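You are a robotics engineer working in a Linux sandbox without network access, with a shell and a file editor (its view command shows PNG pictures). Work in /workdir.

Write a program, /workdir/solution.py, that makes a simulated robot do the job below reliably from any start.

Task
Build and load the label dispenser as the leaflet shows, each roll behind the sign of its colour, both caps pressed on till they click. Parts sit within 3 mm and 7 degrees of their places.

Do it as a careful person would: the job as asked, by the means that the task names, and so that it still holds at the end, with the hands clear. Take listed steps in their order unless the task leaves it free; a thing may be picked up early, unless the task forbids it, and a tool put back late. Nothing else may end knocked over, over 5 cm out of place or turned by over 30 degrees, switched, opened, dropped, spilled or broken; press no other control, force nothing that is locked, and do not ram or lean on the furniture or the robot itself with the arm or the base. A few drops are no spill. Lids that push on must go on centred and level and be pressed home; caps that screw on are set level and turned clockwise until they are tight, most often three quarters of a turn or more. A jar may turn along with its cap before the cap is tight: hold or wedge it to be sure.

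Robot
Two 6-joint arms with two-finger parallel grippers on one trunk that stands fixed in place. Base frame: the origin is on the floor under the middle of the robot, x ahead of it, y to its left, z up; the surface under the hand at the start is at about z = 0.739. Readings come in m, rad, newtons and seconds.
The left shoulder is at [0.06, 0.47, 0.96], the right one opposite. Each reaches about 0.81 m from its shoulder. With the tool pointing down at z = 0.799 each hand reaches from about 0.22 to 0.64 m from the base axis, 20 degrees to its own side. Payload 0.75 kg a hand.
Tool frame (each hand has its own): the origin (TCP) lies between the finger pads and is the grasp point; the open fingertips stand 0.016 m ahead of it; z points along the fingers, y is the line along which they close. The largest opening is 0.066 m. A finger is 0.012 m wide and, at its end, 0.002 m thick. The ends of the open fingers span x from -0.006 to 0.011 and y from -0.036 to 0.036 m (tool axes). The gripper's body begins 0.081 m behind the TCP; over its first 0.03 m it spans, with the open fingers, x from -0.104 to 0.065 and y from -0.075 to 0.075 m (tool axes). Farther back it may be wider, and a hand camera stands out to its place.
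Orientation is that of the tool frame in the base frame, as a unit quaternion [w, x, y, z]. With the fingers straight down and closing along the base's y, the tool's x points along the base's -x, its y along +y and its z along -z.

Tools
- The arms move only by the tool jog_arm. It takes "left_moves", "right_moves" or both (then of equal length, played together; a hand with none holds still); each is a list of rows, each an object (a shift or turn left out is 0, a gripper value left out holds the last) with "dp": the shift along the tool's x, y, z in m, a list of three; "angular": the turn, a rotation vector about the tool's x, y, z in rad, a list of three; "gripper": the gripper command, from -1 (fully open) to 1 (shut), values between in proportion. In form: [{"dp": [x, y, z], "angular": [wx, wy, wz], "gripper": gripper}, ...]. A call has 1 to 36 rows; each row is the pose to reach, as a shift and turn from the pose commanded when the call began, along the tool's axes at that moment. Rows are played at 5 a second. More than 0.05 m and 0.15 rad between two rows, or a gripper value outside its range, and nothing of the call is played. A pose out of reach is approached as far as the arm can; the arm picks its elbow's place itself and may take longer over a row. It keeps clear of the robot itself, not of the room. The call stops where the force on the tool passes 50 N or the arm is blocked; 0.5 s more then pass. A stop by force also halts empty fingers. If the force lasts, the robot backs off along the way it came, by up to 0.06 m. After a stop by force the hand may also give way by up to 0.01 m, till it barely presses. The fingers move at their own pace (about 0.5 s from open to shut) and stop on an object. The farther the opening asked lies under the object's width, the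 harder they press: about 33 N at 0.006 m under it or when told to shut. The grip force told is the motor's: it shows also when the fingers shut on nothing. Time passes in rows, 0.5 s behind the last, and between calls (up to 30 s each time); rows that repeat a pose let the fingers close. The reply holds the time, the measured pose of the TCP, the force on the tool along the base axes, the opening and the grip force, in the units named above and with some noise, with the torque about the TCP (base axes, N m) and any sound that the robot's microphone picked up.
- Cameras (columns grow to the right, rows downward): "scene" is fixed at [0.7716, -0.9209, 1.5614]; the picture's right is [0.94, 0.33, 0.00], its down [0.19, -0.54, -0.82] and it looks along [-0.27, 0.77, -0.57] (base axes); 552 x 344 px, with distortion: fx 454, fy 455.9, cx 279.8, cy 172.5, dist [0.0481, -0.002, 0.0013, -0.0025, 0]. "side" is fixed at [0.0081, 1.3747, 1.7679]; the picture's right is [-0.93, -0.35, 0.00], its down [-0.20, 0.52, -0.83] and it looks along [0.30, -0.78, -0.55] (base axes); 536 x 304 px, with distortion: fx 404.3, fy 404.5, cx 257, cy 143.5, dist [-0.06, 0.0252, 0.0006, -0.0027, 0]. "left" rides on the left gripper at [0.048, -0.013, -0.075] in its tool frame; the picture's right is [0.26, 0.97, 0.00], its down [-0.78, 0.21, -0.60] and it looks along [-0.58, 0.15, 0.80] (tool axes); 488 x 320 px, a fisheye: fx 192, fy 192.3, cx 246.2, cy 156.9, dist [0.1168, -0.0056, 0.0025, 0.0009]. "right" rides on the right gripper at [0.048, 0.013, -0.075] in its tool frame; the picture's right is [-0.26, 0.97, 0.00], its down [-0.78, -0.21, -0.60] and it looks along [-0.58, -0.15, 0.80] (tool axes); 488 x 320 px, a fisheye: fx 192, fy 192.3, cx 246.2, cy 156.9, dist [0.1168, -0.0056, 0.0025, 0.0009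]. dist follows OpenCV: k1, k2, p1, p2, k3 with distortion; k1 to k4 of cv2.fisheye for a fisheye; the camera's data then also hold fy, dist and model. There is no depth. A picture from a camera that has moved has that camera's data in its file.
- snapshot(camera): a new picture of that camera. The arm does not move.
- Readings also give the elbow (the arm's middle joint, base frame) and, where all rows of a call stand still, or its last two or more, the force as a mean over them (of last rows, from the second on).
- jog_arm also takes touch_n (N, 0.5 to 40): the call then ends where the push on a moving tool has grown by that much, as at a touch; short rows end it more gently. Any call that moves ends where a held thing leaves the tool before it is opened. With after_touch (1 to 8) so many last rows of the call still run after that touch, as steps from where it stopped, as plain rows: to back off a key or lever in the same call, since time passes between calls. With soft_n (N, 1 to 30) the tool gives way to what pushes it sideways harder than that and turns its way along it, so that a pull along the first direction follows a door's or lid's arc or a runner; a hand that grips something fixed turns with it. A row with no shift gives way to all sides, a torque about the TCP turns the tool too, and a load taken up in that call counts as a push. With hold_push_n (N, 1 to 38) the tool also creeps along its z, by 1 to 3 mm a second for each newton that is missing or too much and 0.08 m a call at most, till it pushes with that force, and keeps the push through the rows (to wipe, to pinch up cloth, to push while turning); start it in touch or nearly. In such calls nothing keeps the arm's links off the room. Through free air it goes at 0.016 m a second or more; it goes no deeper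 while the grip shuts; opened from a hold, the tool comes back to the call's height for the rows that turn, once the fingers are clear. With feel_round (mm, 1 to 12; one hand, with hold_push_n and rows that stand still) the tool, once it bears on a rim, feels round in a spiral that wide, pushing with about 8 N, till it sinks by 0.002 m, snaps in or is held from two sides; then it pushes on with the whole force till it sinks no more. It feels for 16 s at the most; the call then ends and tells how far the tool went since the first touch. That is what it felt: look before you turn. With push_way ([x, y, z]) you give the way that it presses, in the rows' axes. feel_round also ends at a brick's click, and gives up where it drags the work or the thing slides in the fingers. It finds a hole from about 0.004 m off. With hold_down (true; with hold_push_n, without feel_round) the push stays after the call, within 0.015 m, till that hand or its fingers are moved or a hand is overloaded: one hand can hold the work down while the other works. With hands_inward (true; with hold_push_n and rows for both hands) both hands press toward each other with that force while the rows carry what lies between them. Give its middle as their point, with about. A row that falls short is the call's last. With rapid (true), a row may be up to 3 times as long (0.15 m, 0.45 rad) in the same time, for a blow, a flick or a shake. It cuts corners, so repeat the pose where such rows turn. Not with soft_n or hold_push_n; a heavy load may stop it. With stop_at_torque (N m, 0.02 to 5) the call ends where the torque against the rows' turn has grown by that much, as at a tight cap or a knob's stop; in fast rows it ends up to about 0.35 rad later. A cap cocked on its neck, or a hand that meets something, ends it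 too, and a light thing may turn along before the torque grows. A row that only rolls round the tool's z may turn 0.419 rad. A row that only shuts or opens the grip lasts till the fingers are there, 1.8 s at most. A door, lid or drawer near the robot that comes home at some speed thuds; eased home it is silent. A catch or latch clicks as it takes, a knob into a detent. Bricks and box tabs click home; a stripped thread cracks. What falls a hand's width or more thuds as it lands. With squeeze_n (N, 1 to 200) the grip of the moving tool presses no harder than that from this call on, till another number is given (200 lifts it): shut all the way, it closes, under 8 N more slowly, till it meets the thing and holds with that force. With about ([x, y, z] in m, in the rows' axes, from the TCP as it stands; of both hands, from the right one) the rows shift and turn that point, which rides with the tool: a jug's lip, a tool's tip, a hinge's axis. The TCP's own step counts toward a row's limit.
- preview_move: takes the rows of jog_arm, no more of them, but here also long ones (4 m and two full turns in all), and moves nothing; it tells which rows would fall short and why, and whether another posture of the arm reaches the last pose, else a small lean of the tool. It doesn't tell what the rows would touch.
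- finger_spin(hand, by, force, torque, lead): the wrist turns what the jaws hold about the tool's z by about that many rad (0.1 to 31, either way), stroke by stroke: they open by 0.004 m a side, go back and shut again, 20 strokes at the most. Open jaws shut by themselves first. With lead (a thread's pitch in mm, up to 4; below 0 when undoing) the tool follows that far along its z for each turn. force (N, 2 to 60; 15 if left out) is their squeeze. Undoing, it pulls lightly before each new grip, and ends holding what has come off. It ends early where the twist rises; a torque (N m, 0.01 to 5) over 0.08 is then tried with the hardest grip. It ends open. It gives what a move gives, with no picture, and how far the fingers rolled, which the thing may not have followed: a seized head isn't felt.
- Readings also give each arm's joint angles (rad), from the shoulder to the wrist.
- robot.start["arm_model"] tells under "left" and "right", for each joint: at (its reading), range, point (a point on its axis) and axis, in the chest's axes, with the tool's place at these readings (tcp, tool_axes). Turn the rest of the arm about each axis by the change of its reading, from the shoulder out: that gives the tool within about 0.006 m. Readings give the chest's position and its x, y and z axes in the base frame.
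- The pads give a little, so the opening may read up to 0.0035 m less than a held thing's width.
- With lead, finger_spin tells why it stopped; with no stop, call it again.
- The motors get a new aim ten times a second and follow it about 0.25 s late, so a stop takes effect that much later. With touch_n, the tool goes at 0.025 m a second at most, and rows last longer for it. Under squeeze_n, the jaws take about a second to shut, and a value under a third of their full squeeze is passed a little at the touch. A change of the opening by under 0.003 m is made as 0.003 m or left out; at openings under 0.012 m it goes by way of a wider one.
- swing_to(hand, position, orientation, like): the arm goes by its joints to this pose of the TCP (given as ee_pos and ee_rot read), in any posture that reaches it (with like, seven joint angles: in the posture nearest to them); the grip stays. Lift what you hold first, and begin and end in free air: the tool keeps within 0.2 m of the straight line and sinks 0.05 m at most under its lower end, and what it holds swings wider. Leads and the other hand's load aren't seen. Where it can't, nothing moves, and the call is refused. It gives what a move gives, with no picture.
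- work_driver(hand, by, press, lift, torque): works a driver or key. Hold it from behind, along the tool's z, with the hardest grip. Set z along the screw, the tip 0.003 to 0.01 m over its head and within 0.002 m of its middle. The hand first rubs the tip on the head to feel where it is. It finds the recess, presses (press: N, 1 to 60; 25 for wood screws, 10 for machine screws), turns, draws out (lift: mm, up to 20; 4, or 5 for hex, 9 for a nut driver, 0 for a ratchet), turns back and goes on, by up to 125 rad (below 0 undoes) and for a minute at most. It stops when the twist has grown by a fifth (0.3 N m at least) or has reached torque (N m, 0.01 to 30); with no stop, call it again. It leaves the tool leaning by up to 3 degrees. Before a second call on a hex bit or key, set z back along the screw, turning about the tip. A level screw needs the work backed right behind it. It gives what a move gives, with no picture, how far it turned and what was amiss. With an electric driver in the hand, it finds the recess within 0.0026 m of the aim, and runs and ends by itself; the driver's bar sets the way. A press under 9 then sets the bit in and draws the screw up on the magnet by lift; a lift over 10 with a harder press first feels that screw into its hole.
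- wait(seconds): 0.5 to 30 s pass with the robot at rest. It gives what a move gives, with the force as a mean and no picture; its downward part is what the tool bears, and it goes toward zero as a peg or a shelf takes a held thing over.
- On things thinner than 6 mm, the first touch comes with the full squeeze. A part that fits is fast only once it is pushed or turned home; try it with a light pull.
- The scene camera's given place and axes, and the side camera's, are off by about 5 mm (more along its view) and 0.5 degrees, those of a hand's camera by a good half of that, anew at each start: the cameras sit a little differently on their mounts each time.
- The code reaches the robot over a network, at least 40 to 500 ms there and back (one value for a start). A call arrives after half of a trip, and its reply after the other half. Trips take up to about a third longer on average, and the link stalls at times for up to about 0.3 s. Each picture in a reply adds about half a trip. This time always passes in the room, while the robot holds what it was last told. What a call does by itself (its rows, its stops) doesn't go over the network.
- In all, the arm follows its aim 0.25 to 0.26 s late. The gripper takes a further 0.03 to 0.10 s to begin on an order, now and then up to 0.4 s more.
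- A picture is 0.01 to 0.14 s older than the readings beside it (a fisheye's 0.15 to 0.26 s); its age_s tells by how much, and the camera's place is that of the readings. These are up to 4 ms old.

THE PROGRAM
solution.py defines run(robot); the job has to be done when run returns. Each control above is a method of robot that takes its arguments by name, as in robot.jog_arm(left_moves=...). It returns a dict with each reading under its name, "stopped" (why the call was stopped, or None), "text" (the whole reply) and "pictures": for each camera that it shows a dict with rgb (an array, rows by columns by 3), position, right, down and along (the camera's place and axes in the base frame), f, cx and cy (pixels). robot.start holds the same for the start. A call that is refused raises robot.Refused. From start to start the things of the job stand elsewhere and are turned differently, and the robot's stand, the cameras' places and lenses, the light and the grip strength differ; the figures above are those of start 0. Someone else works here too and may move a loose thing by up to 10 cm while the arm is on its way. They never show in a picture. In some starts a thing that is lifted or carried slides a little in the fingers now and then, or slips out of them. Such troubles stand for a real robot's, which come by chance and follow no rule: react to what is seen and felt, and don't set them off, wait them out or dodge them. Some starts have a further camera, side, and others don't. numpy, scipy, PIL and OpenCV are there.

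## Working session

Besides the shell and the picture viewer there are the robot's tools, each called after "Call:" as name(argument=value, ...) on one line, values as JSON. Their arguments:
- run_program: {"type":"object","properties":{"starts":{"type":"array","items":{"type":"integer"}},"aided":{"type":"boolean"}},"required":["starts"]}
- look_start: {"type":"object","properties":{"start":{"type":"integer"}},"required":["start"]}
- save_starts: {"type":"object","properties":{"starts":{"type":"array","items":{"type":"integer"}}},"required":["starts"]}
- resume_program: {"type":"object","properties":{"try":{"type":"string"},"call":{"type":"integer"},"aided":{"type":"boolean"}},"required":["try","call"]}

Start 0 reads:
t: 0.0
left_ee_pos: [0.3689, 0.195, 0.9963]
left_ee_rot: [-0.006, 0.001, 1.0, 0.007]
left_wrist_force: [0.6, -0.3, 0.9]
left_ft_torque: [0.01, 0.01, -0.01]
left_gripper_width: 0.0659
left_gripper_force: 0.0
left_joint angles: [0.728, 0.209, 0.0, 1.511, -0.002, 1.438, 0.724]
left_elbow: [0.1499, 0.39, 1.241]
right_ee_pos: [0.3371, -0.1008, 1.002]
right_ee_rot: [-0.005, -0.003, 1.0, -0.006]
right_wrist_force: [1.0, -0.6, -0.2]
right_ft_torque: [0.0, 0.02, 0.0]
right_gripper_width: 0.0659
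right_gripper_force: 0.1
right_joint angles: [0.927, 0.375, 0.0, 1.248, 0.002, 1.536, 0.922]
right_elbow: [0.159, -0.3379, 1.2169]
chest position: [-0.0001, -0.0, 0.96]
chest axes: [[1.0, 0.0, 0.0], [0.0, 1.0, 0.0], [0.0, 0.0, 1.0]]
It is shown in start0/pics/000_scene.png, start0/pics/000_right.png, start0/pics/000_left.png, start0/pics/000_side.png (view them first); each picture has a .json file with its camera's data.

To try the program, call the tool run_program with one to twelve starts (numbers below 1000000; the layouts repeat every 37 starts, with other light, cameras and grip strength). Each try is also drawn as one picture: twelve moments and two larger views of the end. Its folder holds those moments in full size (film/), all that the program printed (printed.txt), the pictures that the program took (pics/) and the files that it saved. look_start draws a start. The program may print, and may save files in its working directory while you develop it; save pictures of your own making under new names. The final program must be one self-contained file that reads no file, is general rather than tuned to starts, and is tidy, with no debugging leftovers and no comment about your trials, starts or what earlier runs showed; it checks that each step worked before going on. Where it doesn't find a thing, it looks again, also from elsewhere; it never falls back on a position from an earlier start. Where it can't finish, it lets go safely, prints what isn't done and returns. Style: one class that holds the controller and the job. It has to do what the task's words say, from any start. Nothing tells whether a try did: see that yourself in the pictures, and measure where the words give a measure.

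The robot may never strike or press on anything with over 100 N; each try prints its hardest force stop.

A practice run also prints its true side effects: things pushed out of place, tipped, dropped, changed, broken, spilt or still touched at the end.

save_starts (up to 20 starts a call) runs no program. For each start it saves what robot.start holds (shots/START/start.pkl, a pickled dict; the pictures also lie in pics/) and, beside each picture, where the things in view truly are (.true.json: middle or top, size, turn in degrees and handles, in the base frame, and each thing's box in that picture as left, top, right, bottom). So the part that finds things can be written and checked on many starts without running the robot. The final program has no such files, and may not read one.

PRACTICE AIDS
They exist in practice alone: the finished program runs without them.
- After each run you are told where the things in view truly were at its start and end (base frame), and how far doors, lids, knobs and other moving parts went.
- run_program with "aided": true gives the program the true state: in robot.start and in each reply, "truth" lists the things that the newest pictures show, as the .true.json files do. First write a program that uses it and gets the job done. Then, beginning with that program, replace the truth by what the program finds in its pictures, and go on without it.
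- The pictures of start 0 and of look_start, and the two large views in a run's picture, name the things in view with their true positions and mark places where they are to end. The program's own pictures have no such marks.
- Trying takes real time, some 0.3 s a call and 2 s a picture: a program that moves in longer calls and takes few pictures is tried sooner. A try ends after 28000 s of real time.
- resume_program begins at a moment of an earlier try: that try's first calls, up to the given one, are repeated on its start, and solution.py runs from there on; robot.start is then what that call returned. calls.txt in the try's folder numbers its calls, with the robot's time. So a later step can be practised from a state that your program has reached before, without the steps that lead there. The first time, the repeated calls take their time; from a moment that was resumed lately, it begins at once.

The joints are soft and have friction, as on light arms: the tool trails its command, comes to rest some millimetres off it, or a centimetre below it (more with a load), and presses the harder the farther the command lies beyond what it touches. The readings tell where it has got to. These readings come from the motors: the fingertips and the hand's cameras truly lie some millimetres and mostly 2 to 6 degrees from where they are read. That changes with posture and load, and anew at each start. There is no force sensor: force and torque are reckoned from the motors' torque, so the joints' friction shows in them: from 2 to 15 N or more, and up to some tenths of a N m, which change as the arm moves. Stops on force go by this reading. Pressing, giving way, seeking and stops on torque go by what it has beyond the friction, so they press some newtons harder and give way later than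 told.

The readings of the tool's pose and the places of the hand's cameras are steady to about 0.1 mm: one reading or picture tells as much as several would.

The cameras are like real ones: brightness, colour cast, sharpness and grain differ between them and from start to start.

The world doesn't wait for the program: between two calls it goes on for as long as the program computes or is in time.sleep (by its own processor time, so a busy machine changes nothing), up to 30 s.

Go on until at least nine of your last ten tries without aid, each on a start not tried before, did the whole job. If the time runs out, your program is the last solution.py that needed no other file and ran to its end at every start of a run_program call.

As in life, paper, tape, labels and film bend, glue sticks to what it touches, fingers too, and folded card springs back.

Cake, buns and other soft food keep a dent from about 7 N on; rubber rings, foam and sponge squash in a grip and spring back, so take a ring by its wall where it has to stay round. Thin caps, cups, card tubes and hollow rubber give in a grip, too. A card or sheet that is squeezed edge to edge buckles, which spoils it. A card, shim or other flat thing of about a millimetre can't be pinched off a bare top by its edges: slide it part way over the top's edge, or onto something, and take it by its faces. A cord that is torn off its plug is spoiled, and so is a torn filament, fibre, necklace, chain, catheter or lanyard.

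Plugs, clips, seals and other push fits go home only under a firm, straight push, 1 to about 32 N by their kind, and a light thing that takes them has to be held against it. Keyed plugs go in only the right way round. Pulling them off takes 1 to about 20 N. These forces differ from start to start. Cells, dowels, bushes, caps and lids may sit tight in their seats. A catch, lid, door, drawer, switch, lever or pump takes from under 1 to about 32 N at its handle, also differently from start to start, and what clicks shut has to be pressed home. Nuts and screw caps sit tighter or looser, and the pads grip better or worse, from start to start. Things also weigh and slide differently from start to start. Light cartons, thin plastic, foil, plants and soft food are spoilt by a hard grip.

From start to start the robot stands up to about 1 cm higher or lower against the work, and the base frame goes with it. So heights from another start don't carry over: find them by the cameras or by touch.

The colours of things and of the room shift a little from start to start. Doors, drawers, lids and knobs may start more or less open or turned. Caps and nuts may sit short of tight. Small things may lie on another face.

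```bash
cd /workdir; ls -laR . | head -50; for f in start0/pics/*.json; do echo $f; cat $f; echo; done; nproc; free -g; python3 -V
```

```text
.:
total 16
drwxr-xr-x  4 agent agent 4096 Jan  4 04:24 .
drwxr-xr-x 22 root  root  4096 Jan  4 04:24 ..
drwxr-xr-x  2 agent agent 4096 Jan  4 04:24 pics
drwxr-xr-x  3 agent agent 4096 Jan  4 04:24 start0

./pics:
total 8
drwxr-xr-x 2 agent agent 4096 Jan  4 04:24 .
drwxr-xr-x 4 agent agent 4096 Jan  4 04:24 ..

./start0:
total 12
drwxr-xr-x 3 agent agent 4096 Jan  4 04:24 .
drwxr-xr-x 4 agent agent 4096 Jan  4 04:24 ..
drwxr-xr-x 2 agent agent 4096 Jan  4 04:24 pics

./start0/pics:
total 968
drwxr-xr-x 2 agent agent   4096 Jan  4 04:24 .
drwxr-xr-x 3 agent agent   4096 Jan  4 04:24 ..
-rw-r--r-- 1 agent agent    272 Jan  1  1970 000_left.json
-rw-r--r-- 1 agent agent 270075 Jan  1  1970 000_left.png
-rw-r--r-- 1 agent agent    277 Jan  1  1970 000_right.json
-rw-r--r-- 1 agent agent 201291 Jan  1  1970 000_right.png
-rw-r--r-- 1 agent agent    275 Jan  1  1970 000_scene.json
-rw-r--r-- 1 agent agent 281883 Jan  1  1970 000_scene.png
-rw-r--r-- 1 agent agent    275 Jan  1  1970 000_side.json
-rw-r--r-- 1 agent agent 208416 Jan  1  1970 000_side.png
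start0/pics/000_left.json
{"position": [0.3214, 0.182, 1.0715], "right": [-0.2534, 0.9672, 0.015], "down": [0.7831, 0.1961, 0.5901], "along": [0.5679, 0.1613, -0.8071], "f": 192.0, "cx": 246.2, "cy": 156.9, "fy": 192.3, "dist": [0.1168, -0.0056, 0.0025, 0.0009], "model": "fisheye", "age_s": 0.241}
start0/pics/000_right.json
{"position": [0.2892, -0.0876, 1.0756], "right": [0.2514, 0.9678, -0.0159], "down": [0.7828, -0.1936, 0.5914], "along": [0.5693, -0.1612, -0.8062], "f": 192.0, "cx": 246.2, "cy": 156.9, "fy": 192.3, "dist": [0.1168, -0.0056, 0.0025, 0.0009], "model": "fisheye", "age_s": 0.213}
start0/pics/000_scene.json
{"position": [0.7716, -0.9209, 1.5614], "right": [0.9446, 0.3281, 0.0], "down": [0.1881, -0.5416, -0.8193], "along": [-0.2689, 0.774, -0.5733], "f": 454.0, "cx": 279.8, "cy": 172.5, "fy": 455.9, "dist": [0.0481, -0.002, 0.0013, -0.0025, 0], "model": "radial", "age_s": 0.092}
start0/pics/000_side.json
{"position": [0.0081, 1.3747, 1.7679], "right": [-0.9349, -0.355, 0.0], "down": [-0.1969, 0.5185, -0.8321], "along": [0.2954, -0.7779, -0.5547], "f": 404.3, "cx": 257.0, "cy": 143.5, "fy": 404.5, "dist": [-0.06, 0.0252, 0.0006, -0.0027, 0], "model": "radial", "age_s": 0.062}
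2
               total        used        free      shared  buff/cache   available
Mem:               3           0           3           0           0           3
Swap:              0           0           0
Python 3.13.15
```

View /workdir/start0/pics/000_scene.png

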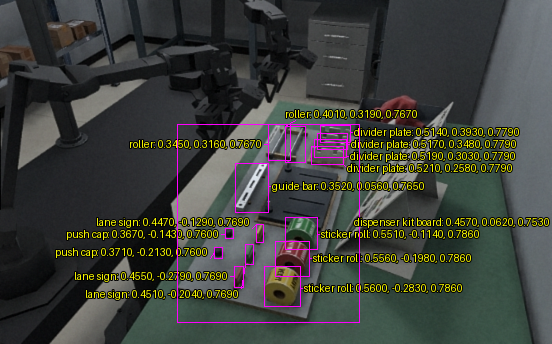

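View /workdir/start0/pics/000_right.png

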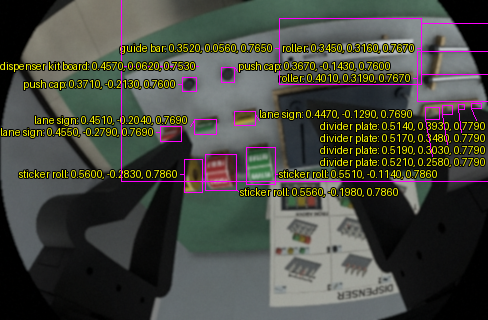

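View /workdir/start0/pics/000_left.png

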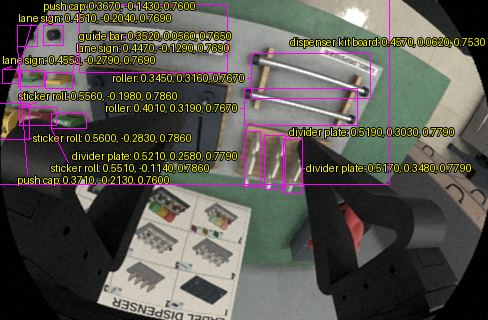

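View /workdir/start0/pics/000_side.png

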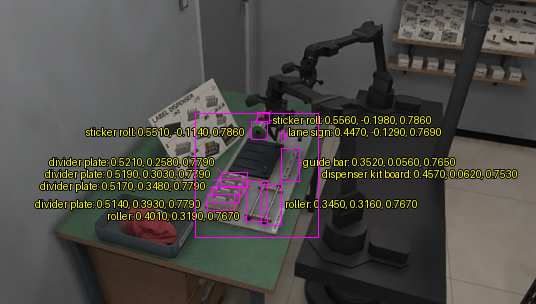

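Call:
save_starts(starts=[0,1,2,3,4,5,6,7,8,9,10,11,12,13,14,15,16,17,18,19])

```text
shots/0: start.pkl, pics/000_scene.true.json, pics/000_right.true.json, pics/000_left.true.json, pics/000_side.true.json
shots/1: start.pkl, pics/000_scene.true.json, pics/000_right.true.json, pics/000_left.true.json, pics/000_side.true.json
shots/2: start.pkl, pics/000_scene.true.json, pics/000_right.true.json, pics/000_left.true.json, pics/000_side.true.json
shots/3: start.pkl, pics/000_scene.true.json, pics/000_right.true.json, pics/000_left.true.json, pics/000_side.true.json
shots/4: start.pkl, pics/000_scene.true.json, pics/000_right.true.json, pics/000_left.true.json, pics/000_side.true.json
shots/5: start.pkl, pics/000_scene.true.json, pics/000_right.true.json, pics/000_left.true.json, pics/000_side.true.json
shots/6: start.pkl, pics/000_scene.true.json, pics/000_right.true.json, pics/000_left.true.json, pics/000_side.true.json
shots/7: start.pkl, pics/000_scene.true.json, pics/000_right.true.json, pics/000_left.true.json, pics/000_side.true.json
shots/8: start.pkl, pics/000_scene.true.json, pics/000_right.true.json, pics/000_left.true.json, pics/000_side.true.json
shots/9: start.pkl, pics/000_scene.true.json, pics/000_right.true.json, pics/000_left.true.json, pics/000_side.true.json
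shots/10: start.pkl, pics/000_scene.true.json, pics/000_right.true.json, pics/000_left.true.json, pics/000_side.true.json
shots/11: start.pkl, pics/000_scene.true.json, pics/000_right.true.json, pics/000_left.true.json, pics/000_side.true.json
shots/12: start.pkl, pics/000_scene.true.json, pics/000_right.true.json, pics/000_left.true.json, pics/000_side.true.json
shots/13: start.pkl, pics/000_scene.true.json, pics/000_right.true.json, pics/000_left.true.json, pics/000_side.true.json
shots/14: start.pkl, pics/000_scene.true.json, pics/000_right.true.json, pics/000_left.true.json, pics/000_side.true.json
shots/15: start.pkl, pics/000_scene.true.json, pics/000_right.true.json, pics/000_left.true.json, pics/000_side.true.json
shots/16: start.pkl, pics/000_scene.true.json, pics/000_right.true.json, pics/000_left.true.json, pics/000_side.true.json
shots/17: start.pkl, pics/000_scene.true.json, pics/000_right.true.json, pics/000_left.true.json, pics/000_side.true.json
shots/18: start.pkl, pics/000_scene.true.json, pics/000_right.true.json, pics/000_left.true.json, pics/000_side.true.json
shots/19: start.pkl, pics/000_scene.true.json, pics/000_right.true.json, pics/000_left.true.json, pics/000_side.true.json
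```

```bash
cd /workdir; ls -R shots/0 shots/1; cat shots/0/pics/000_scene.true.json; python3 -c "
import pickle
s=pickle.load(open('shots/0/start.pkl','rb'))
def show(d,p=''):
    for k,v in d.items():
        if isinstance(v,dict): print(p,k); show(v,p+'  ')
        elif hasattr(v,'shape') and v.size>20: print(p,k,v.shape,v.dtype)
        else: print(p,k,repr(v))
show(s)
"; pip list 2>/dev/null
```

```text
shots/0:
pics
start.pkl

shots/0/pics:
000_left.json
000_left.png
000_left.true.json
000_right.json
000_right.png
000_right.true.json
000_scene.json
000_scene.png
000_scene.true.json
000_side.json
000_side.png
000_side.true.json

shots/1:
pics
start.pkl

shots/1/pics:
000_left.json
000_left.png
000_left.true.json
000_right.json
000_right.png
000_right.true.json
000_scene.json
000_scene.png
000_scene.true.json
000_side.json
000_side.png
000_side.true.json
{"time_s": 0.0, "things": [{"name": "divider plate", "centre": [0.514, 0.393, 0.779], "size": [0.005, 0.1, 0.055], "yaw": -87.0, "tilt": 0, "foot_top_z": [0.751, 0.806], "box": [320, 125, 350, 142]}, {"name": "divider plate", "centre": [0.517, 0.348, 0.779], "size": [0.005, 0.1, 0.055], "yaw": -87.0, "tilt": 0, "foot_top_z": [0.751, 0.806], "box": [317, 133, 347, 149]}, {"name": "divider plate", "centre": [0.519, 0.303, 0.779], "size": [0.005, 0.1, 0.055], "yaw": -87.0, "tilt": 0, "foot_top_z": [0.751, 0.806], "box": [314, 139, 346, 157]}, {"name": "divider plate", "centre": [0.521, 0.258, 0.779], "size": [0.005, 0.1, 0.055], "yaw": -87.0, "tilt": 0, "foot_top_z": [0.751, 0.806], "box": [311, 146, 343, 164]}, {"name": "roller", "centre": [0.345, 0.316, 0.767], "size": [0.208, 0.018, 0.018], "yaw": -87.0, "tilt": 0, "foot_top_z": [0.758, 0.776], "box": [268, 124, 290, 160]}, {"name": "roller", "centre": [0.401, 0.319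, 0.767], "size": [0.208, 0.018, 0.018], "yaw": -87.0, "tilt": 0, "foot_top_z": [0.758, 0.776], "box": [285, 126, 305, 162]}, {"name": "sticker roll", "centre": [0.556, -0.198, 0.786], "size": [0.046, 0.069, 0.069], "yaw": -87.0, "tilt": 0, "foot_top_z": [0.751, 0.82], "box": [275, 241, 309, 276]}, {"name": "lane sign", "centre": [0.455, -0.279, 0.769], "size": [0.036, 0.006, 0.035], "yaw": -87.0, "tilt": 0, "foot_top_z": [0.751, 0.786], "box": [234, 266, 243, 287]}, {"name": "sticker roll", "centre": [0.56, -0.283, 0.786], "size": [0.046, 0.069, 0.069], "yaw": -87.0, "tilt": 0, "foot_top_z": [0.751, 0.82], "box": [264, 266, 300, 306]}, {"name": "lane sign", "centre": [0.447, -0.129, 0.769], "size": [0.036, 0.006, 0.035], "yaw": -87.0, "tilt": 0, "foot_top_z": [0.751, 0.786], "box": [256, 224, 263, 242]}, {"name": "sticker roll", "centre": [0.551, -0.114, 0.786], "size": [0.046, 0.069, 0.069], "yaw": -87.0, "tilt": 0, "foot_top_z": [0.751, 0.82], "box": [285, 217, 317, 249]}, {"name": "lane sign", "centre": [0.451, -0.204, 0.769], "size": [0.036, 0.006, 0.035], "yaw": -87.0, "tilt": 0, "foot_top_z": [0.751, 0.786], "box": [245, 244, 253, 264]}, {"name": "guide bar", "centre": [0.352, 0.056, 0.765], "size": [0.22, 0.024, 0.012], "yaw": -87.0, "tilt": 0, "foot_top_z": [0.759, 0.771], "box": [235, 163, 268, 212]}, {"name": "push cap", "centre": [0.367, -0.143, 0.76], "size": [0.019, 0.019, 0.018], "yaw": -87.0, "tilt": 0, "foot_top_z": [0.751, 0.769], "box": [225, 228, 233, 238]}, {"name": "push cap", "centre": [0.371, -0.213, 0.76], "size": [0.019, 0.019, 0.018], "yaw": -87.0, "tilt": 0, "foot_top_z": [0.751, 0.769], "box": [214, 247, 222, 258]}, {"name": "dispenser kit board", "centre": [0.457, 0.062, 0.753], "size": [0.78, 0.3, 0.028], "yaw": -87.0, "tilt": 0, "foot_top_z":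 [0.739, 0.767], "box": [177, 124, 359, 322]}]} stopped None
 text 't: 0.0\nleft_ee_pos: [0.3689, 0.195, 0.9963]\nleft_ee_rot: [-0.006, 0.001, 1.0, 0.007]\nleft_wrist_force: [0.6, -0.3, 0.9]\nleft_ft_torque: [0.01, 0.01, -0.01]\nleft_gripper_width: 0.0659\nleft_gripper_force: 0.0\nleft_joint angles: [0.728, 0.209, 0.0, 1.511, -0.002, 1.438, 0.724]\nleft_elbow: [0.1499, 0.39, 1.241]\nright_ee_pos: [0.3371, -0.1008, 1.002]\nright_ee_rot: [-0.005, -0.003, 1.0, -0.006]\nright_wrist_force: [1.0, -0.6, -0.2]\nright_ft_torque: [0.0, 0.02, 0.0]\nright_gripper_width: 0.0659\nright_gripper_force: 0.1\nright_joint angles: [0.927, 0.375, 0.0, 1.248, 0.002, 1.536, 0.922]\nright_elbow: [0.159, -0.3379, 1.2169]\nchest position: [-0.0001, -0.0, 0.96]\nchest axes: [[1.0, 0.0, 0.0], [0.0, 1.0, 0.0], [0.0, 0.0, 1.0]]'
 t 0.0
 left_ee_pos [0.3689, 0.195, 0.9963]
 left_ee_rot [-0.006, 0.001, 1.0, 0.007]
 left_wrist_force [0.6, -0.3, 0.9]
 left_ft_torque [0.01, 0.01, -0.01]
 left_gripper_width 0.0659
 left_gripper_force 0.0
 left_joint angles [0.728, 0.209, 0.0, 1.511, -0.002, 1.438, 0.724]
 left_elbow [0.1499, 0.39, 1.241]
 right_ee_pos [0.3371, -0.1008, 1.002]
 right_ee_rot [-0.005, -0.003, 1.0, -0.006]
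 right_wrist_force [1.0, -0.6, -0.2]
 right_ft_torque [0.0, 0.02, 0.0]
 right_gripper_width 0.0659
 right_gripper_force 0.1
 right_joint angles [0.927, 0.375, 0.0, 1.248, 0.002, 1.536, 0.922]
 right_elbow [0.159, -0.3379, 1.2169]
 chest position [-0.0001, -0.0, 0.96]
 chest axes [[1.0, 0.0, 0.0], [0.0, 1.0, 0.0], [0.0, 0.0, 1.0]]
 pictures
   scene
     position array([ 0.7716, -0.9209,  1.5614])
     right array([0.9446, 0.3281, 0.    ])
     down array([ 0.1881, -0.5416, -0.8193])
     along array([-0.2689,  0.774 , -0.5733])
     f 454.0
     cx 279.8
     cy 172.5
     fy 455.9
     dist array([ 0.0481, -0.002 ,  0.0013, -0.0025,  0.    ])
     model 'radial'
     age_s 0.092
     rgb (344, 552, 3) uint8
   right
     position array([ 0.2892, -0.0876,  1.0756])
     right array([ 0.2514,  0.9678, -0.0159])
     down array([ 0.7828, -0.1936,  0.5914])
     along array([ 0.5693, -0.1612, -0.8062])
     f 192.0
     cx 246.2
     cy 156.9
     fy 192.3
     dist array([ 0.1168, -0.0056,  0.0025,  0.0009])
     model 'fisheye'
     age_s 0.213
     rgb (320, 488, 3) uint8
   left
     position array([0.3214, 0.182 , 1.0715])
     right array([-0.2534,  0.9672,  0.015 ])
     down array([0.7831, 0.1961, 0.5901])
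     along array([ 0.5679,  0.1613, -0.8071])
     f 192.0
     cx 246.2
     cy 156.9
     fy 192.3
     dist array([ 0.1168, -0.0056,  0.0025,  0.0009])
     model 'fisheye'
     age_s 0.241
     rgb (320, 488, 3) uint8
   side
     position array([0.0081, 1.3747, 1.7679])
     right array([-0.9349, -0.355 ,  0.    ])
     down array([-0.1969,  0.5185, -0.8321])
     along array([ 0.2954, -0.7779, -0.5547])
     f 404.3
     cx 257.0
     cy 143.5
     fy 404.5
     dist array([-0.06  ,  0.0252,  0.0006, -0.0027,  0.    ])
     model 'radial'
     age_s 0.062
     rgb (304, 536, 3) uint8
 arm_model
   left
     at [0.72798, 0.20979, 0.0, 1.51146, -0.00105, 1.43885, 0.72484]
     range [[-3.05433, 3.05433], [-1.81514, 1.22173], [0.0, 0.0], [0.03491, 3.10669], [-3.05433, 3.05433], [-1.8326, 2.19911], [-3.05433, 3.05433]]
     point [[0.06, 0.47, -0.048], [0.06, 0.47, 0.0], [0.06, 0.47, 0.0], [0.1501, 0.3897, 0.281], [0.2977, 0.2581, 0.251], [0.3716, 0.1923, 0.236], [0.3702, 0.1937, 0.1313]]
     axis [[0.0, 0.0, -1.0], [0.6653, 0.7466, 0.0], [0.0, 0.0, 0.0], [0.6653, 0.7466, 0.0], [-0.7381, 0.6578, 0.1499], [0.6655, 0.7464, 0.0011], [0.0131, -0.0132, 0.9998]]
     slides [False, False, False, False, False, False, False]
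     tcp [0.369, 0.195, 0.0363]
     tool_axes [[-0.9999, 0.0025, 0.0123], [0.0026, 0.9999, 0.0131], [-0.0123, 0.0132, -0.9998]]
   right
     at [0.92642, 0.37507, 0.0, 1.24774, 0.00157, 1.53606, 0.92084]
     range [[-3.05433, 3.05433], [-1.81514, 1.22173], [0.0, 0.0], [0.03491, 3.10669], [-3.05433, 3.05433], [-1.8326, 2.19911], [-3.05433, 3.05433]]
     point [[0.06, -0.47, -0.0481], [0.06, -0.47, 0.0], [0.06, -0.47, 0.0], [0.1593, -0.3378, 0.2573], [0.2793, -0.1782, 0.2469], [0.3393, -0.0983, 0.2417], [0.338, -0.0997, 0.137]]
     axis [[0.0, 0.0, 1.0], [-0.7995, 0.6007, 0.0], [0.0, 0.0, 0.0], [-0.7995, 0.6007, 0.0], [0.5999, 0.7984, -0.0521], [-0.7994, 0.6008, 0.0016], [-0.0117, -0.0129, -0.9998]]
     slides [False, False, False, False, False, False, False]
     tcp [0.337, -0.1009, 0.042]
     tool_axes [[-0.9999, -0.0046, 0.011], [-0.0047, 0.9999, -0.0129], [-0.0109, -0.0129, -0.9999]]
```

```bash
cd /workdir; mkdir -p v; cat > up.py <<'E'
import sys,cv2
# usage: up.py in out scale [x0 y0 x1 y1] [rot]
a=sys.argv
im=cv2.imread(a[1]); s=float(a[3])
if len(a)>7: x0,y0,x1,y1=map(int,a[4:8]); im=im[y0:y1,x0:x1]
im=cv2.resize(im,None,fx=s,fy=s,interpolation=cv2.INTER_CUBIC)
if a[-1]=='r': im=im[::-1,::-1]
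cv2.imwrite(a[2],im)
E
python3 up.py shots/0/pics/000_scene.png v/a.png 4 160 80 480 344;python3 up.py shots/0/pics/000_left.png v/b.png 3 r; python3 up.py shots/0/pics/000_right.png v/c.png 3 r; python3 up.py shots/0/pics/000_side.png v/d.png 5 100 70 330 260; python3 -c "
import cv2,scipy,numpy;print(cv2.__version__,scipy.__version__,numpy.__version__)"; python3 -c "import matplotlib"; which gcc g++
```

```text
4.12.0 1.16.1 2.3.5Traceback (most recent call last):
  File "<string>", line 1, in <module>
    import matplotlib
ModuleNotFoundError: No module named 'matplotlib'
which: no gcc in (/usr/local/sbin:/usr/local/bin:/usr/sbin:/usr/bin:/sbin:/bin)
which: no g++ in (/usr/local/sbin:/usr/local/bin:/usr/sbin:/usr/bin:/sbin:/bin)
```

View /workdir/v/a.png

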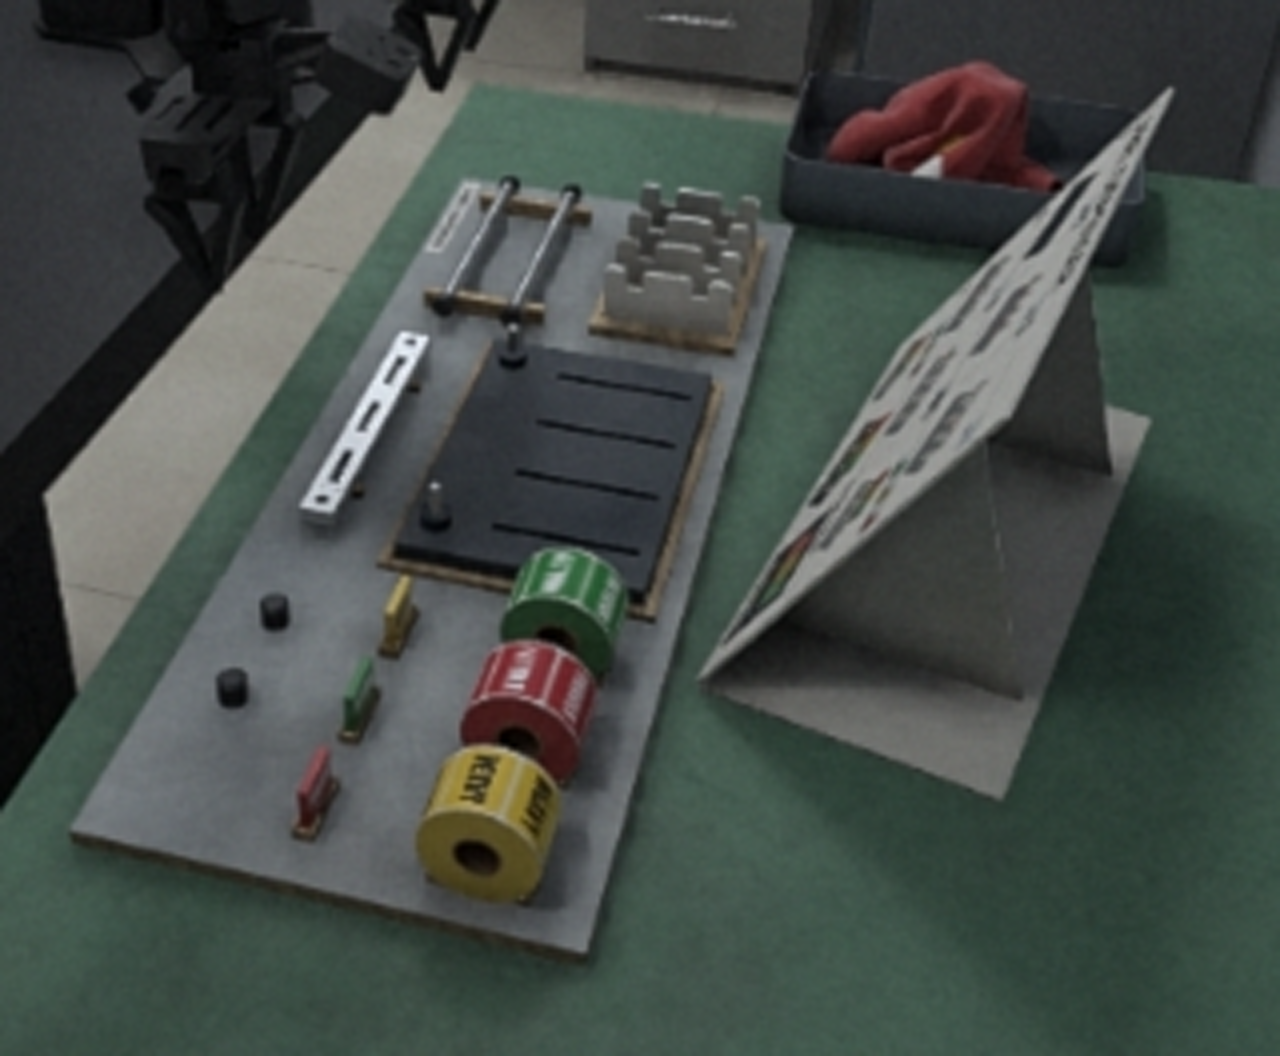

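View /workdir/v/b.png

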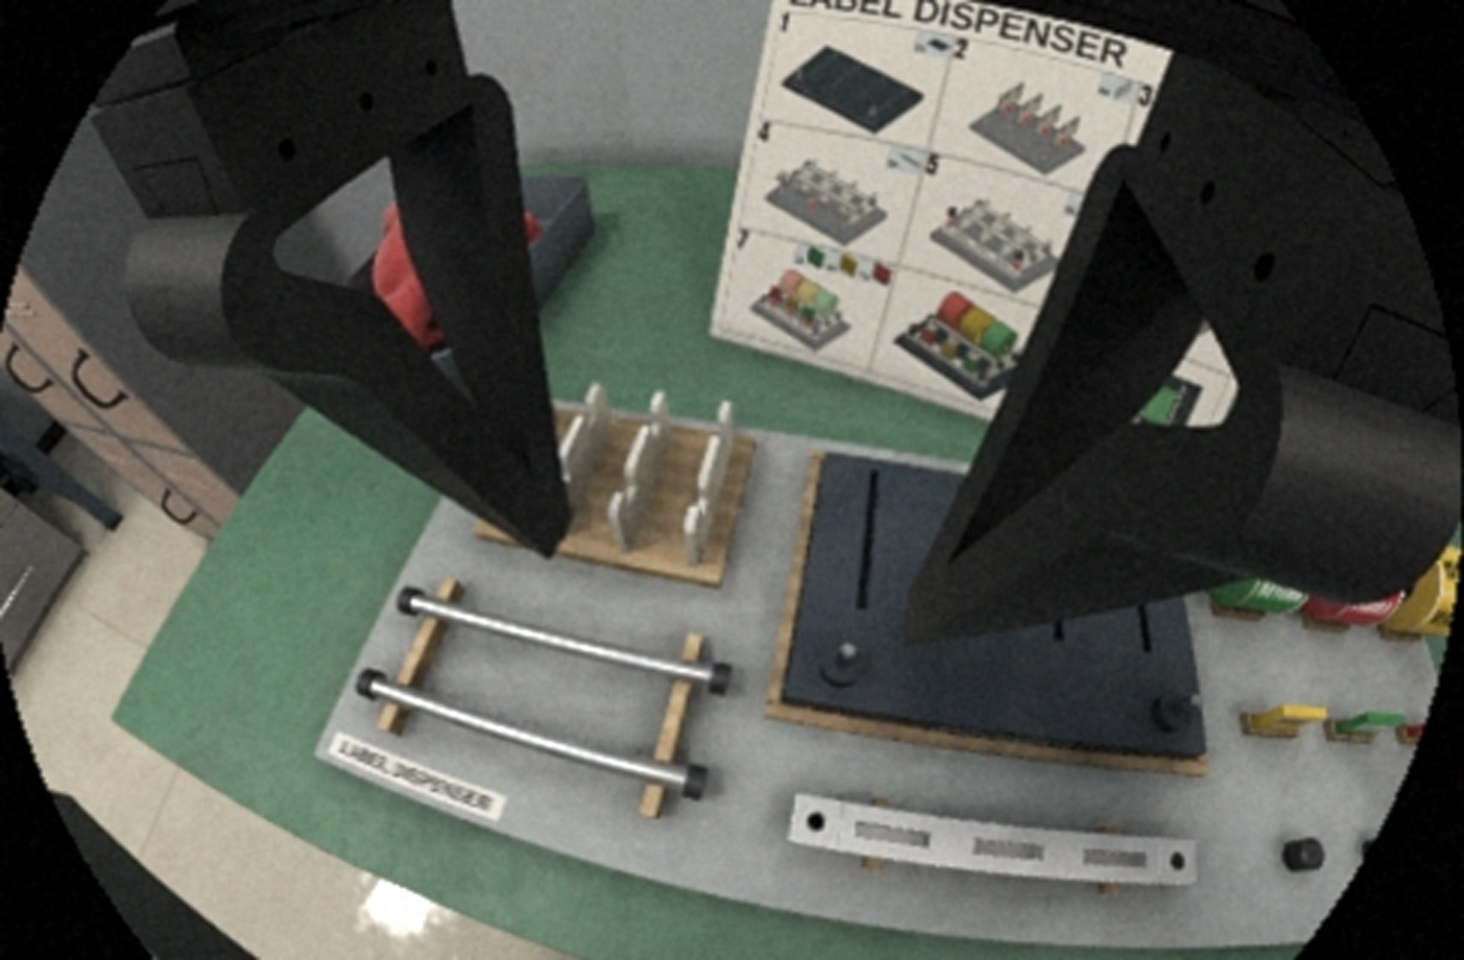

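View /workdir/v/c.png

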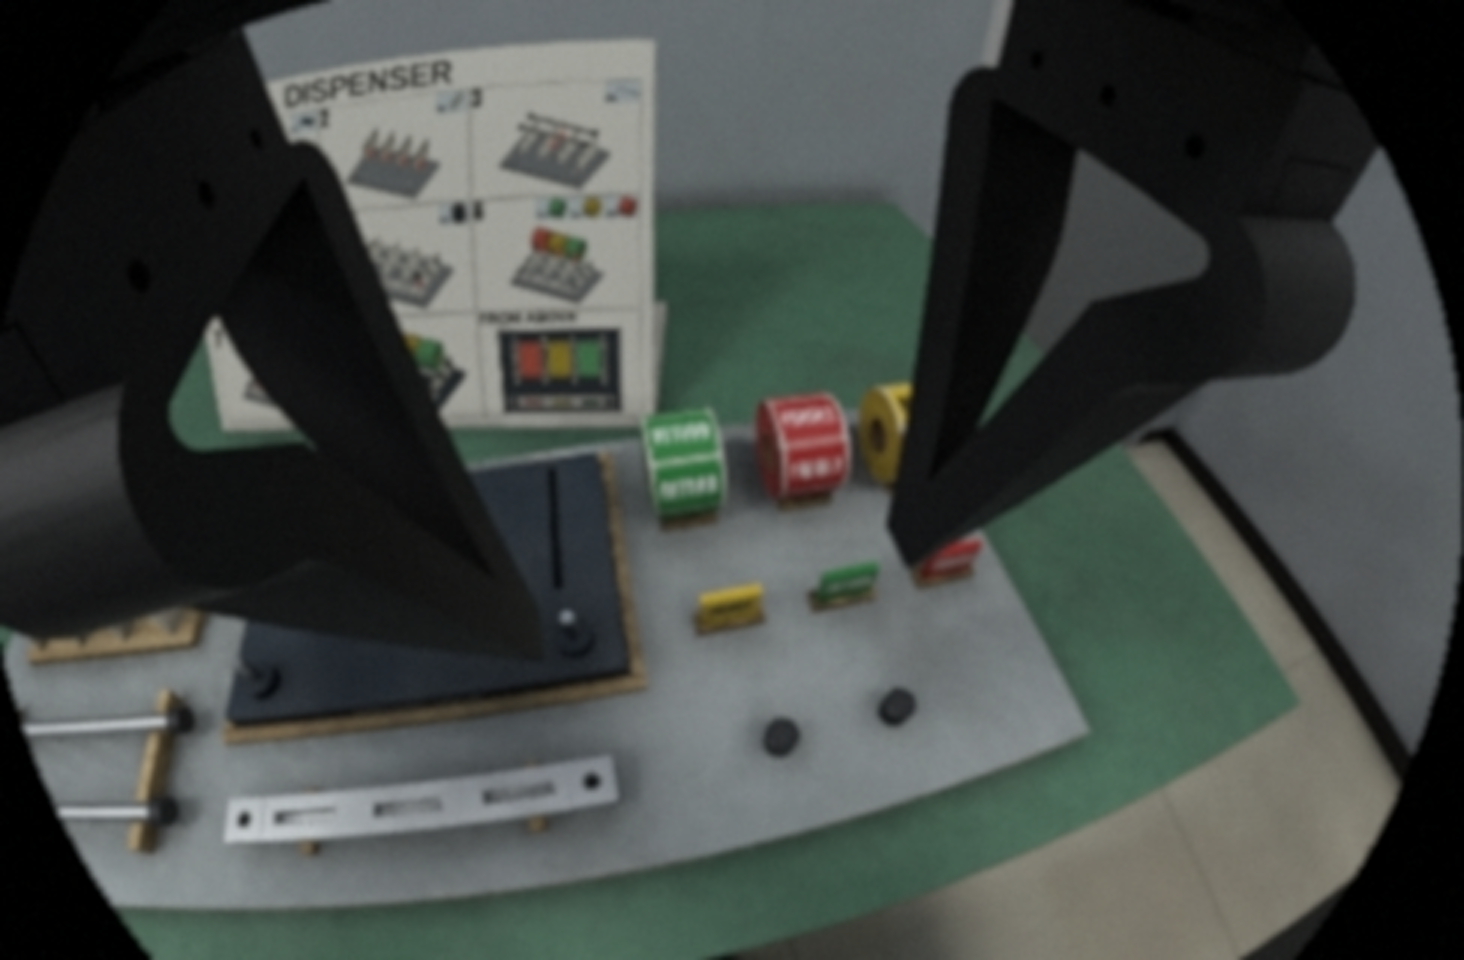

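View /workdir/v/d.png

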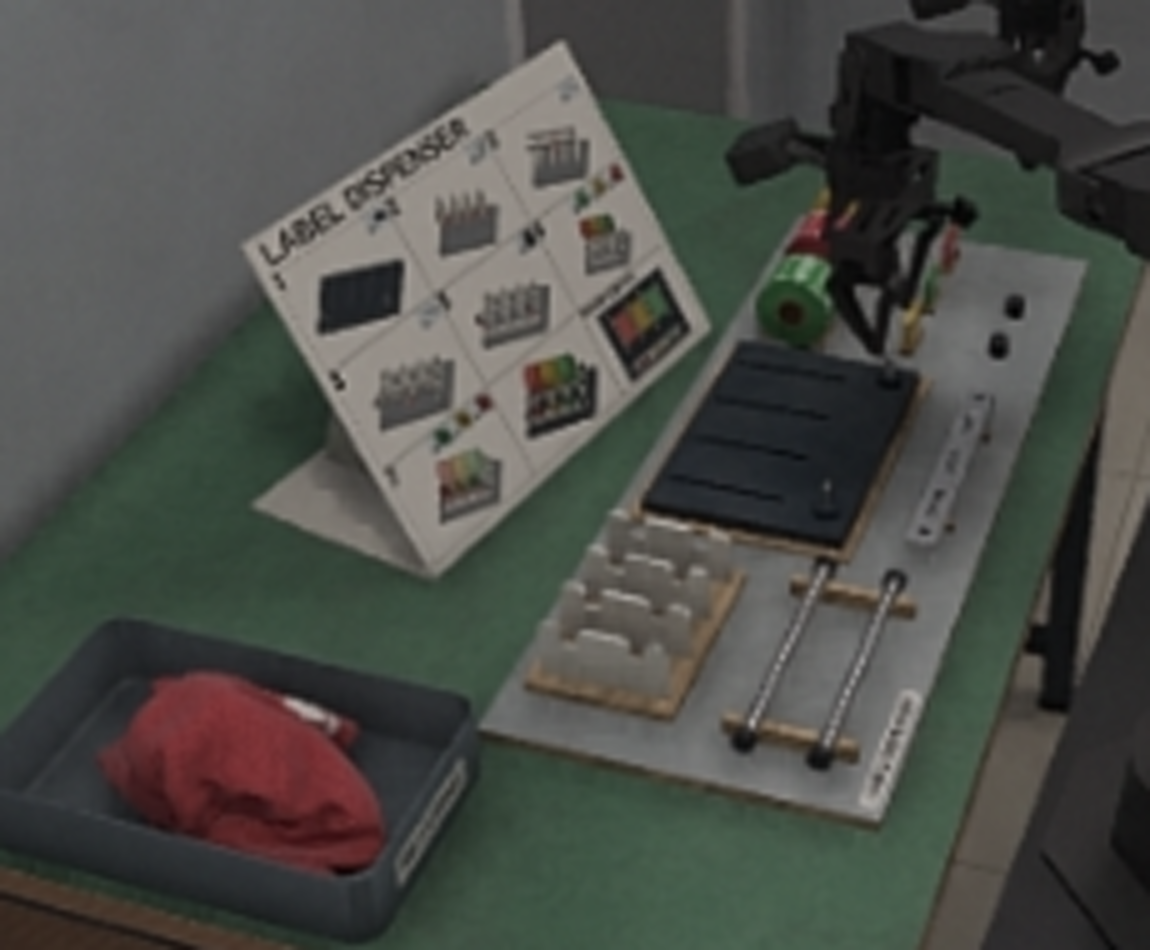

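```bash
cd /workdir; cat > mont.py <<'E'
import sys,cv2,numpy as np
def mont(ims,cols):
    h=max(i.shape[0] for i in ims); w=max(i.shape[1] for i in ims)
    rows=(len(ims)+cols-1)//cols
    M=np.zeros((rows*h,cols*w,3),np.uint8)
    for k,i in enumerate(ims): M[(k//cols)*h:(k//cols)*h+i.shape[0],(k%cols)*w:(k%cols)*w+i.shape[1]]=i
    return M
if __name__=='__main__':
    out=sys.argv[1]; cols=int(sys.argv[2]); s=float(sys.argv[3])
    ims=[]
    for f in sys.argv[4:]:
        im=cv2.imread(f)
        if 'left' in f or 'right' in f: im=im[::-1,::-1].copy()
        im=cv2.resize(im,None,fx=s,fy=s,interpolation=cv2.INTER_CUBIC)
        cv2.putText(im,'/'.join(f.split('/')[-3:]).replace('/pics',''),(3,12),0,0.45,(0,255,255),1)
        ims.append(im)
    cv2.imwrite(out,mont(ims,cols))
E
python3 mont.py v/a.png 3 1 shots/{1..12}/pics/000_scene.png; python3 mont.py v/b.png 4 1 shots/{1..8}/pics/000_{left,right}.png
python3 - <<'E'
import json,numpy as np,glob,pickle
for s in range(20):
    T={}
    for f in glob.glob(f'shots/{s}/pics/*.true.json'):
        for t in json.load(open(f))['things']: T[(t['name'],tuple(t['centre']))]=t
    T=list(T.values())
    b=[t for t in T if 'board' in t['name']][0]
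    a=np.radians(b['yaw']+90); R=np.array([[np.cos(a),-np.sin(a)],[np.sin(a),np.cos(a)]])
    st=pickle.load(open(f'shots/{s}/start.pkl','rb'))
    print(s,b['centre'],b['yaw'],b['size'],b['foot_top_z'],list(st['pictures']),st['left_ee_pos'],st['right_ee_pos'],st['chest position'])
    if s<5:
      for t in sorted(T,key=lambda t:t['name']):
        p=R.T@(np.array(t['centre'][:2])-b['centre'][:2])
        print('    ',t['name'],np.round(p*1000,1),round((t['centre'][2]-b['foot_top_z'][0])*1000),t['size'],t['yaw']-b['yaw'],t['tilt'])
E
```

```text
0 [0.457, 0.062, 0.753] -87.0 [0.78, 0.3, 0.028] [0.739, 0.767] ['scene', 'right', 'left', 'side'] [0.3689, 0.195, 0.9963] [0.3371, -0.1008, 1.002] [-0.0001, -0.0, 0.96]
     dispenser kit board [0. 0.] 14 [0.78, 0.3, 0.028] 0.0 0
     divider plate [ 74.2 327.6] 40 [0.005, 0.1, 0.055] 0.0 0
     divider plate [ 74.9 282.5] 40 [0.005, 0.1, 0.055] 0.0 0
     divider plate [ 74.5 237.4] 40 [0.005, 0.1, 0.055] 0.0 0
     divider plate [ 74.2 192.4] 40 [0.005, 0.1, 0.055] 0.0 0
     guide bar [-105.2   -0.5] 26 [0.22, 0.024, 0.012] 0.0 0
     lane sign [ -19.8 -340.4] 30 [0.036, 0.006, 0.035] 0.0 0
     lane sign [ -20.  -190.2] 30 [0.036, 0.006, 0.035] 0.0 0
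     lane sign [ -19.9 -265.3] 30 [0.036, 0.006, 0.035] 0.0 0
     push cap [-100.6 -200. ] 21 [0.019, 0.019, 0.018] 0.0 0
     push cap [-100.3 -270.1] 21 [0.019, 0.019, 0.018] 0.0 0
     roller [-98.6 259.5] 28 [0.208, 0.018, 0.018] 0.0 0
     roller [-42.5 259.6] 28 [0.208, 0.018, 0.018] 0.0 0
     sticker roll [  85.3 -264.8] 47 [0.046, 0.069, 0.069] 0.0 0
     sticker roll [  84.8 -349.9] 47 [0.046, 0.069, 0.069] 0.0 0
     sticker roll [  84.7 -180.7] 47 [0.046, 0.069, 0.069] 0.0 0
1 [0.383, -0.049, 0.749] -95.0 [0.78, 0.3, 0.028] [0.735, 0.763] ['scene', 'right', 'left', 'side'] [0.3418, 0.0848, 1.0238] [0.3886, -0.2347, 1.0386] [-0.0001, 0.0001, 0.96]
     dispenser kit board [0. 0.] 14 [0.78, 0.3, 0.028] 0.0 0
     divider plate [ 74.7 327.8] 39 [0.005, 0.1, 0.055] 0.0 0
     divider plate [ 74.7 282.6] 39 [0.005, 0.1, 0.055] 0.0 0
     divider plate [ 74.6 237.4] 39 [0.005, 0.1, 0.055] 0.0 0
     divider plate [ 74.5 192.2] 39 [0.005, 0.1, 0.055] 0.0 0
     guide bar [-105.4   -0.2] 26 [0.22, 0.024, 0.012] 0.0 0
     lane sign [ -20.4 -340.1] 29 [0.036, 0.006, 0.035] 0.0 0
     lane sign [ -20.5 -190.5] 29 [0.036, 0.006, 0.035] 0.0 0
     lane sign [ -20.  -264.8] 29 [0.036, 0.006, 0.035] 0.0 0
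     push cap [ -99.9 -200.5] 21 [0.019, 0.019, 0.018] 0.0 0
     push cap [ -99.8 -270.7] 21 [0.019, 0.019, 0.018] 0.0 0
     roller [-98.  259.4] 28 [0.208, 0.018, 0.018] 0.0 0
     roller [-41.8 259.3] 28 [0.208, 0.018, 0.018] 0.0 0
     sticker roll [  85.5 -265.6] 46 [0.046, 0.069, 0.069] 0.0 0
     sticker roll [  84.8 -349.9] 46 [0.046, 0.069, 0.069] 0.0 0
     sticker roll [  85.  -180.3] 46 [0.046, 0.069, 0.069] 0.0 0
2 [0.495, -0.012, 0.747] -86.0 [0.78, 0.3, 0.028] [0.733, 0.761] ['scene', 'right', 'left', 'side'] [0.3262, 0.7177, 1.06] [0.2689, -0.1061, 1.066] [-0.0, -0.0, 0.96]
     dispenser kit board [0. 0.] 14 [0.78, 0.3, 0.028] 0.0 0
     divider plate [ 77.  326.4] 39 [0.005, 0.1, 0.055] 0.0 0
     divider plate [ 76.8 281.3] 39 [0.005, 0.1, 0.055] 0.0 0
     divider plate [ 76.7 236.2] 39 [0.005, 0.1, 0.055] 0.0 0
     divider plate [ 76.5 191.1] 39 [0.005, 0.1, 0.055] 0.0 0
     guide bar [-105.2    0.3] 26 [0.22, 0.024, 0.012] 0.0 0
     lane sign [ -23.8 -340.2] 29 [0.036, 0.006, 0.035] 0.0 0
     lane sign [ -22.3 -189.9] 29 [0.036, 0.006, 0.035] 0.0 0
     lane sign [ -22.5 -265.1] 29 [0.036, 0.006, 0.035] 0.0 0
     push cap [-116.  -182.4] 21 [0.019, 0.019, 0.018] 154.0 0
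     push cap [-115.5 -261.6] 21 [0.019, 0.019, 0.018] 185.0 0
     roller [-96.1 260.3] 28 [0.208, 0.018, 0.018] 0.0 0
     roller [-39.9 260.4] 28 [0.208, 0.018, 0.018] 0.0 0
     sticker roll [  82.6 -266.4] 46 [0.046, 0.069, 0.069] 0.0 0
     sticker roll [  81.7 -350.6] 46 [0.046, 0.069, 0.069] 0.0 0
     sticker roll [  82.6 -181.2] 46 [0.046, 0.069, 0.069] 0.0 0Traceback (most recent call last):
  File "<stdin>", line 7, in <module>
IndexError: list index out of range
```

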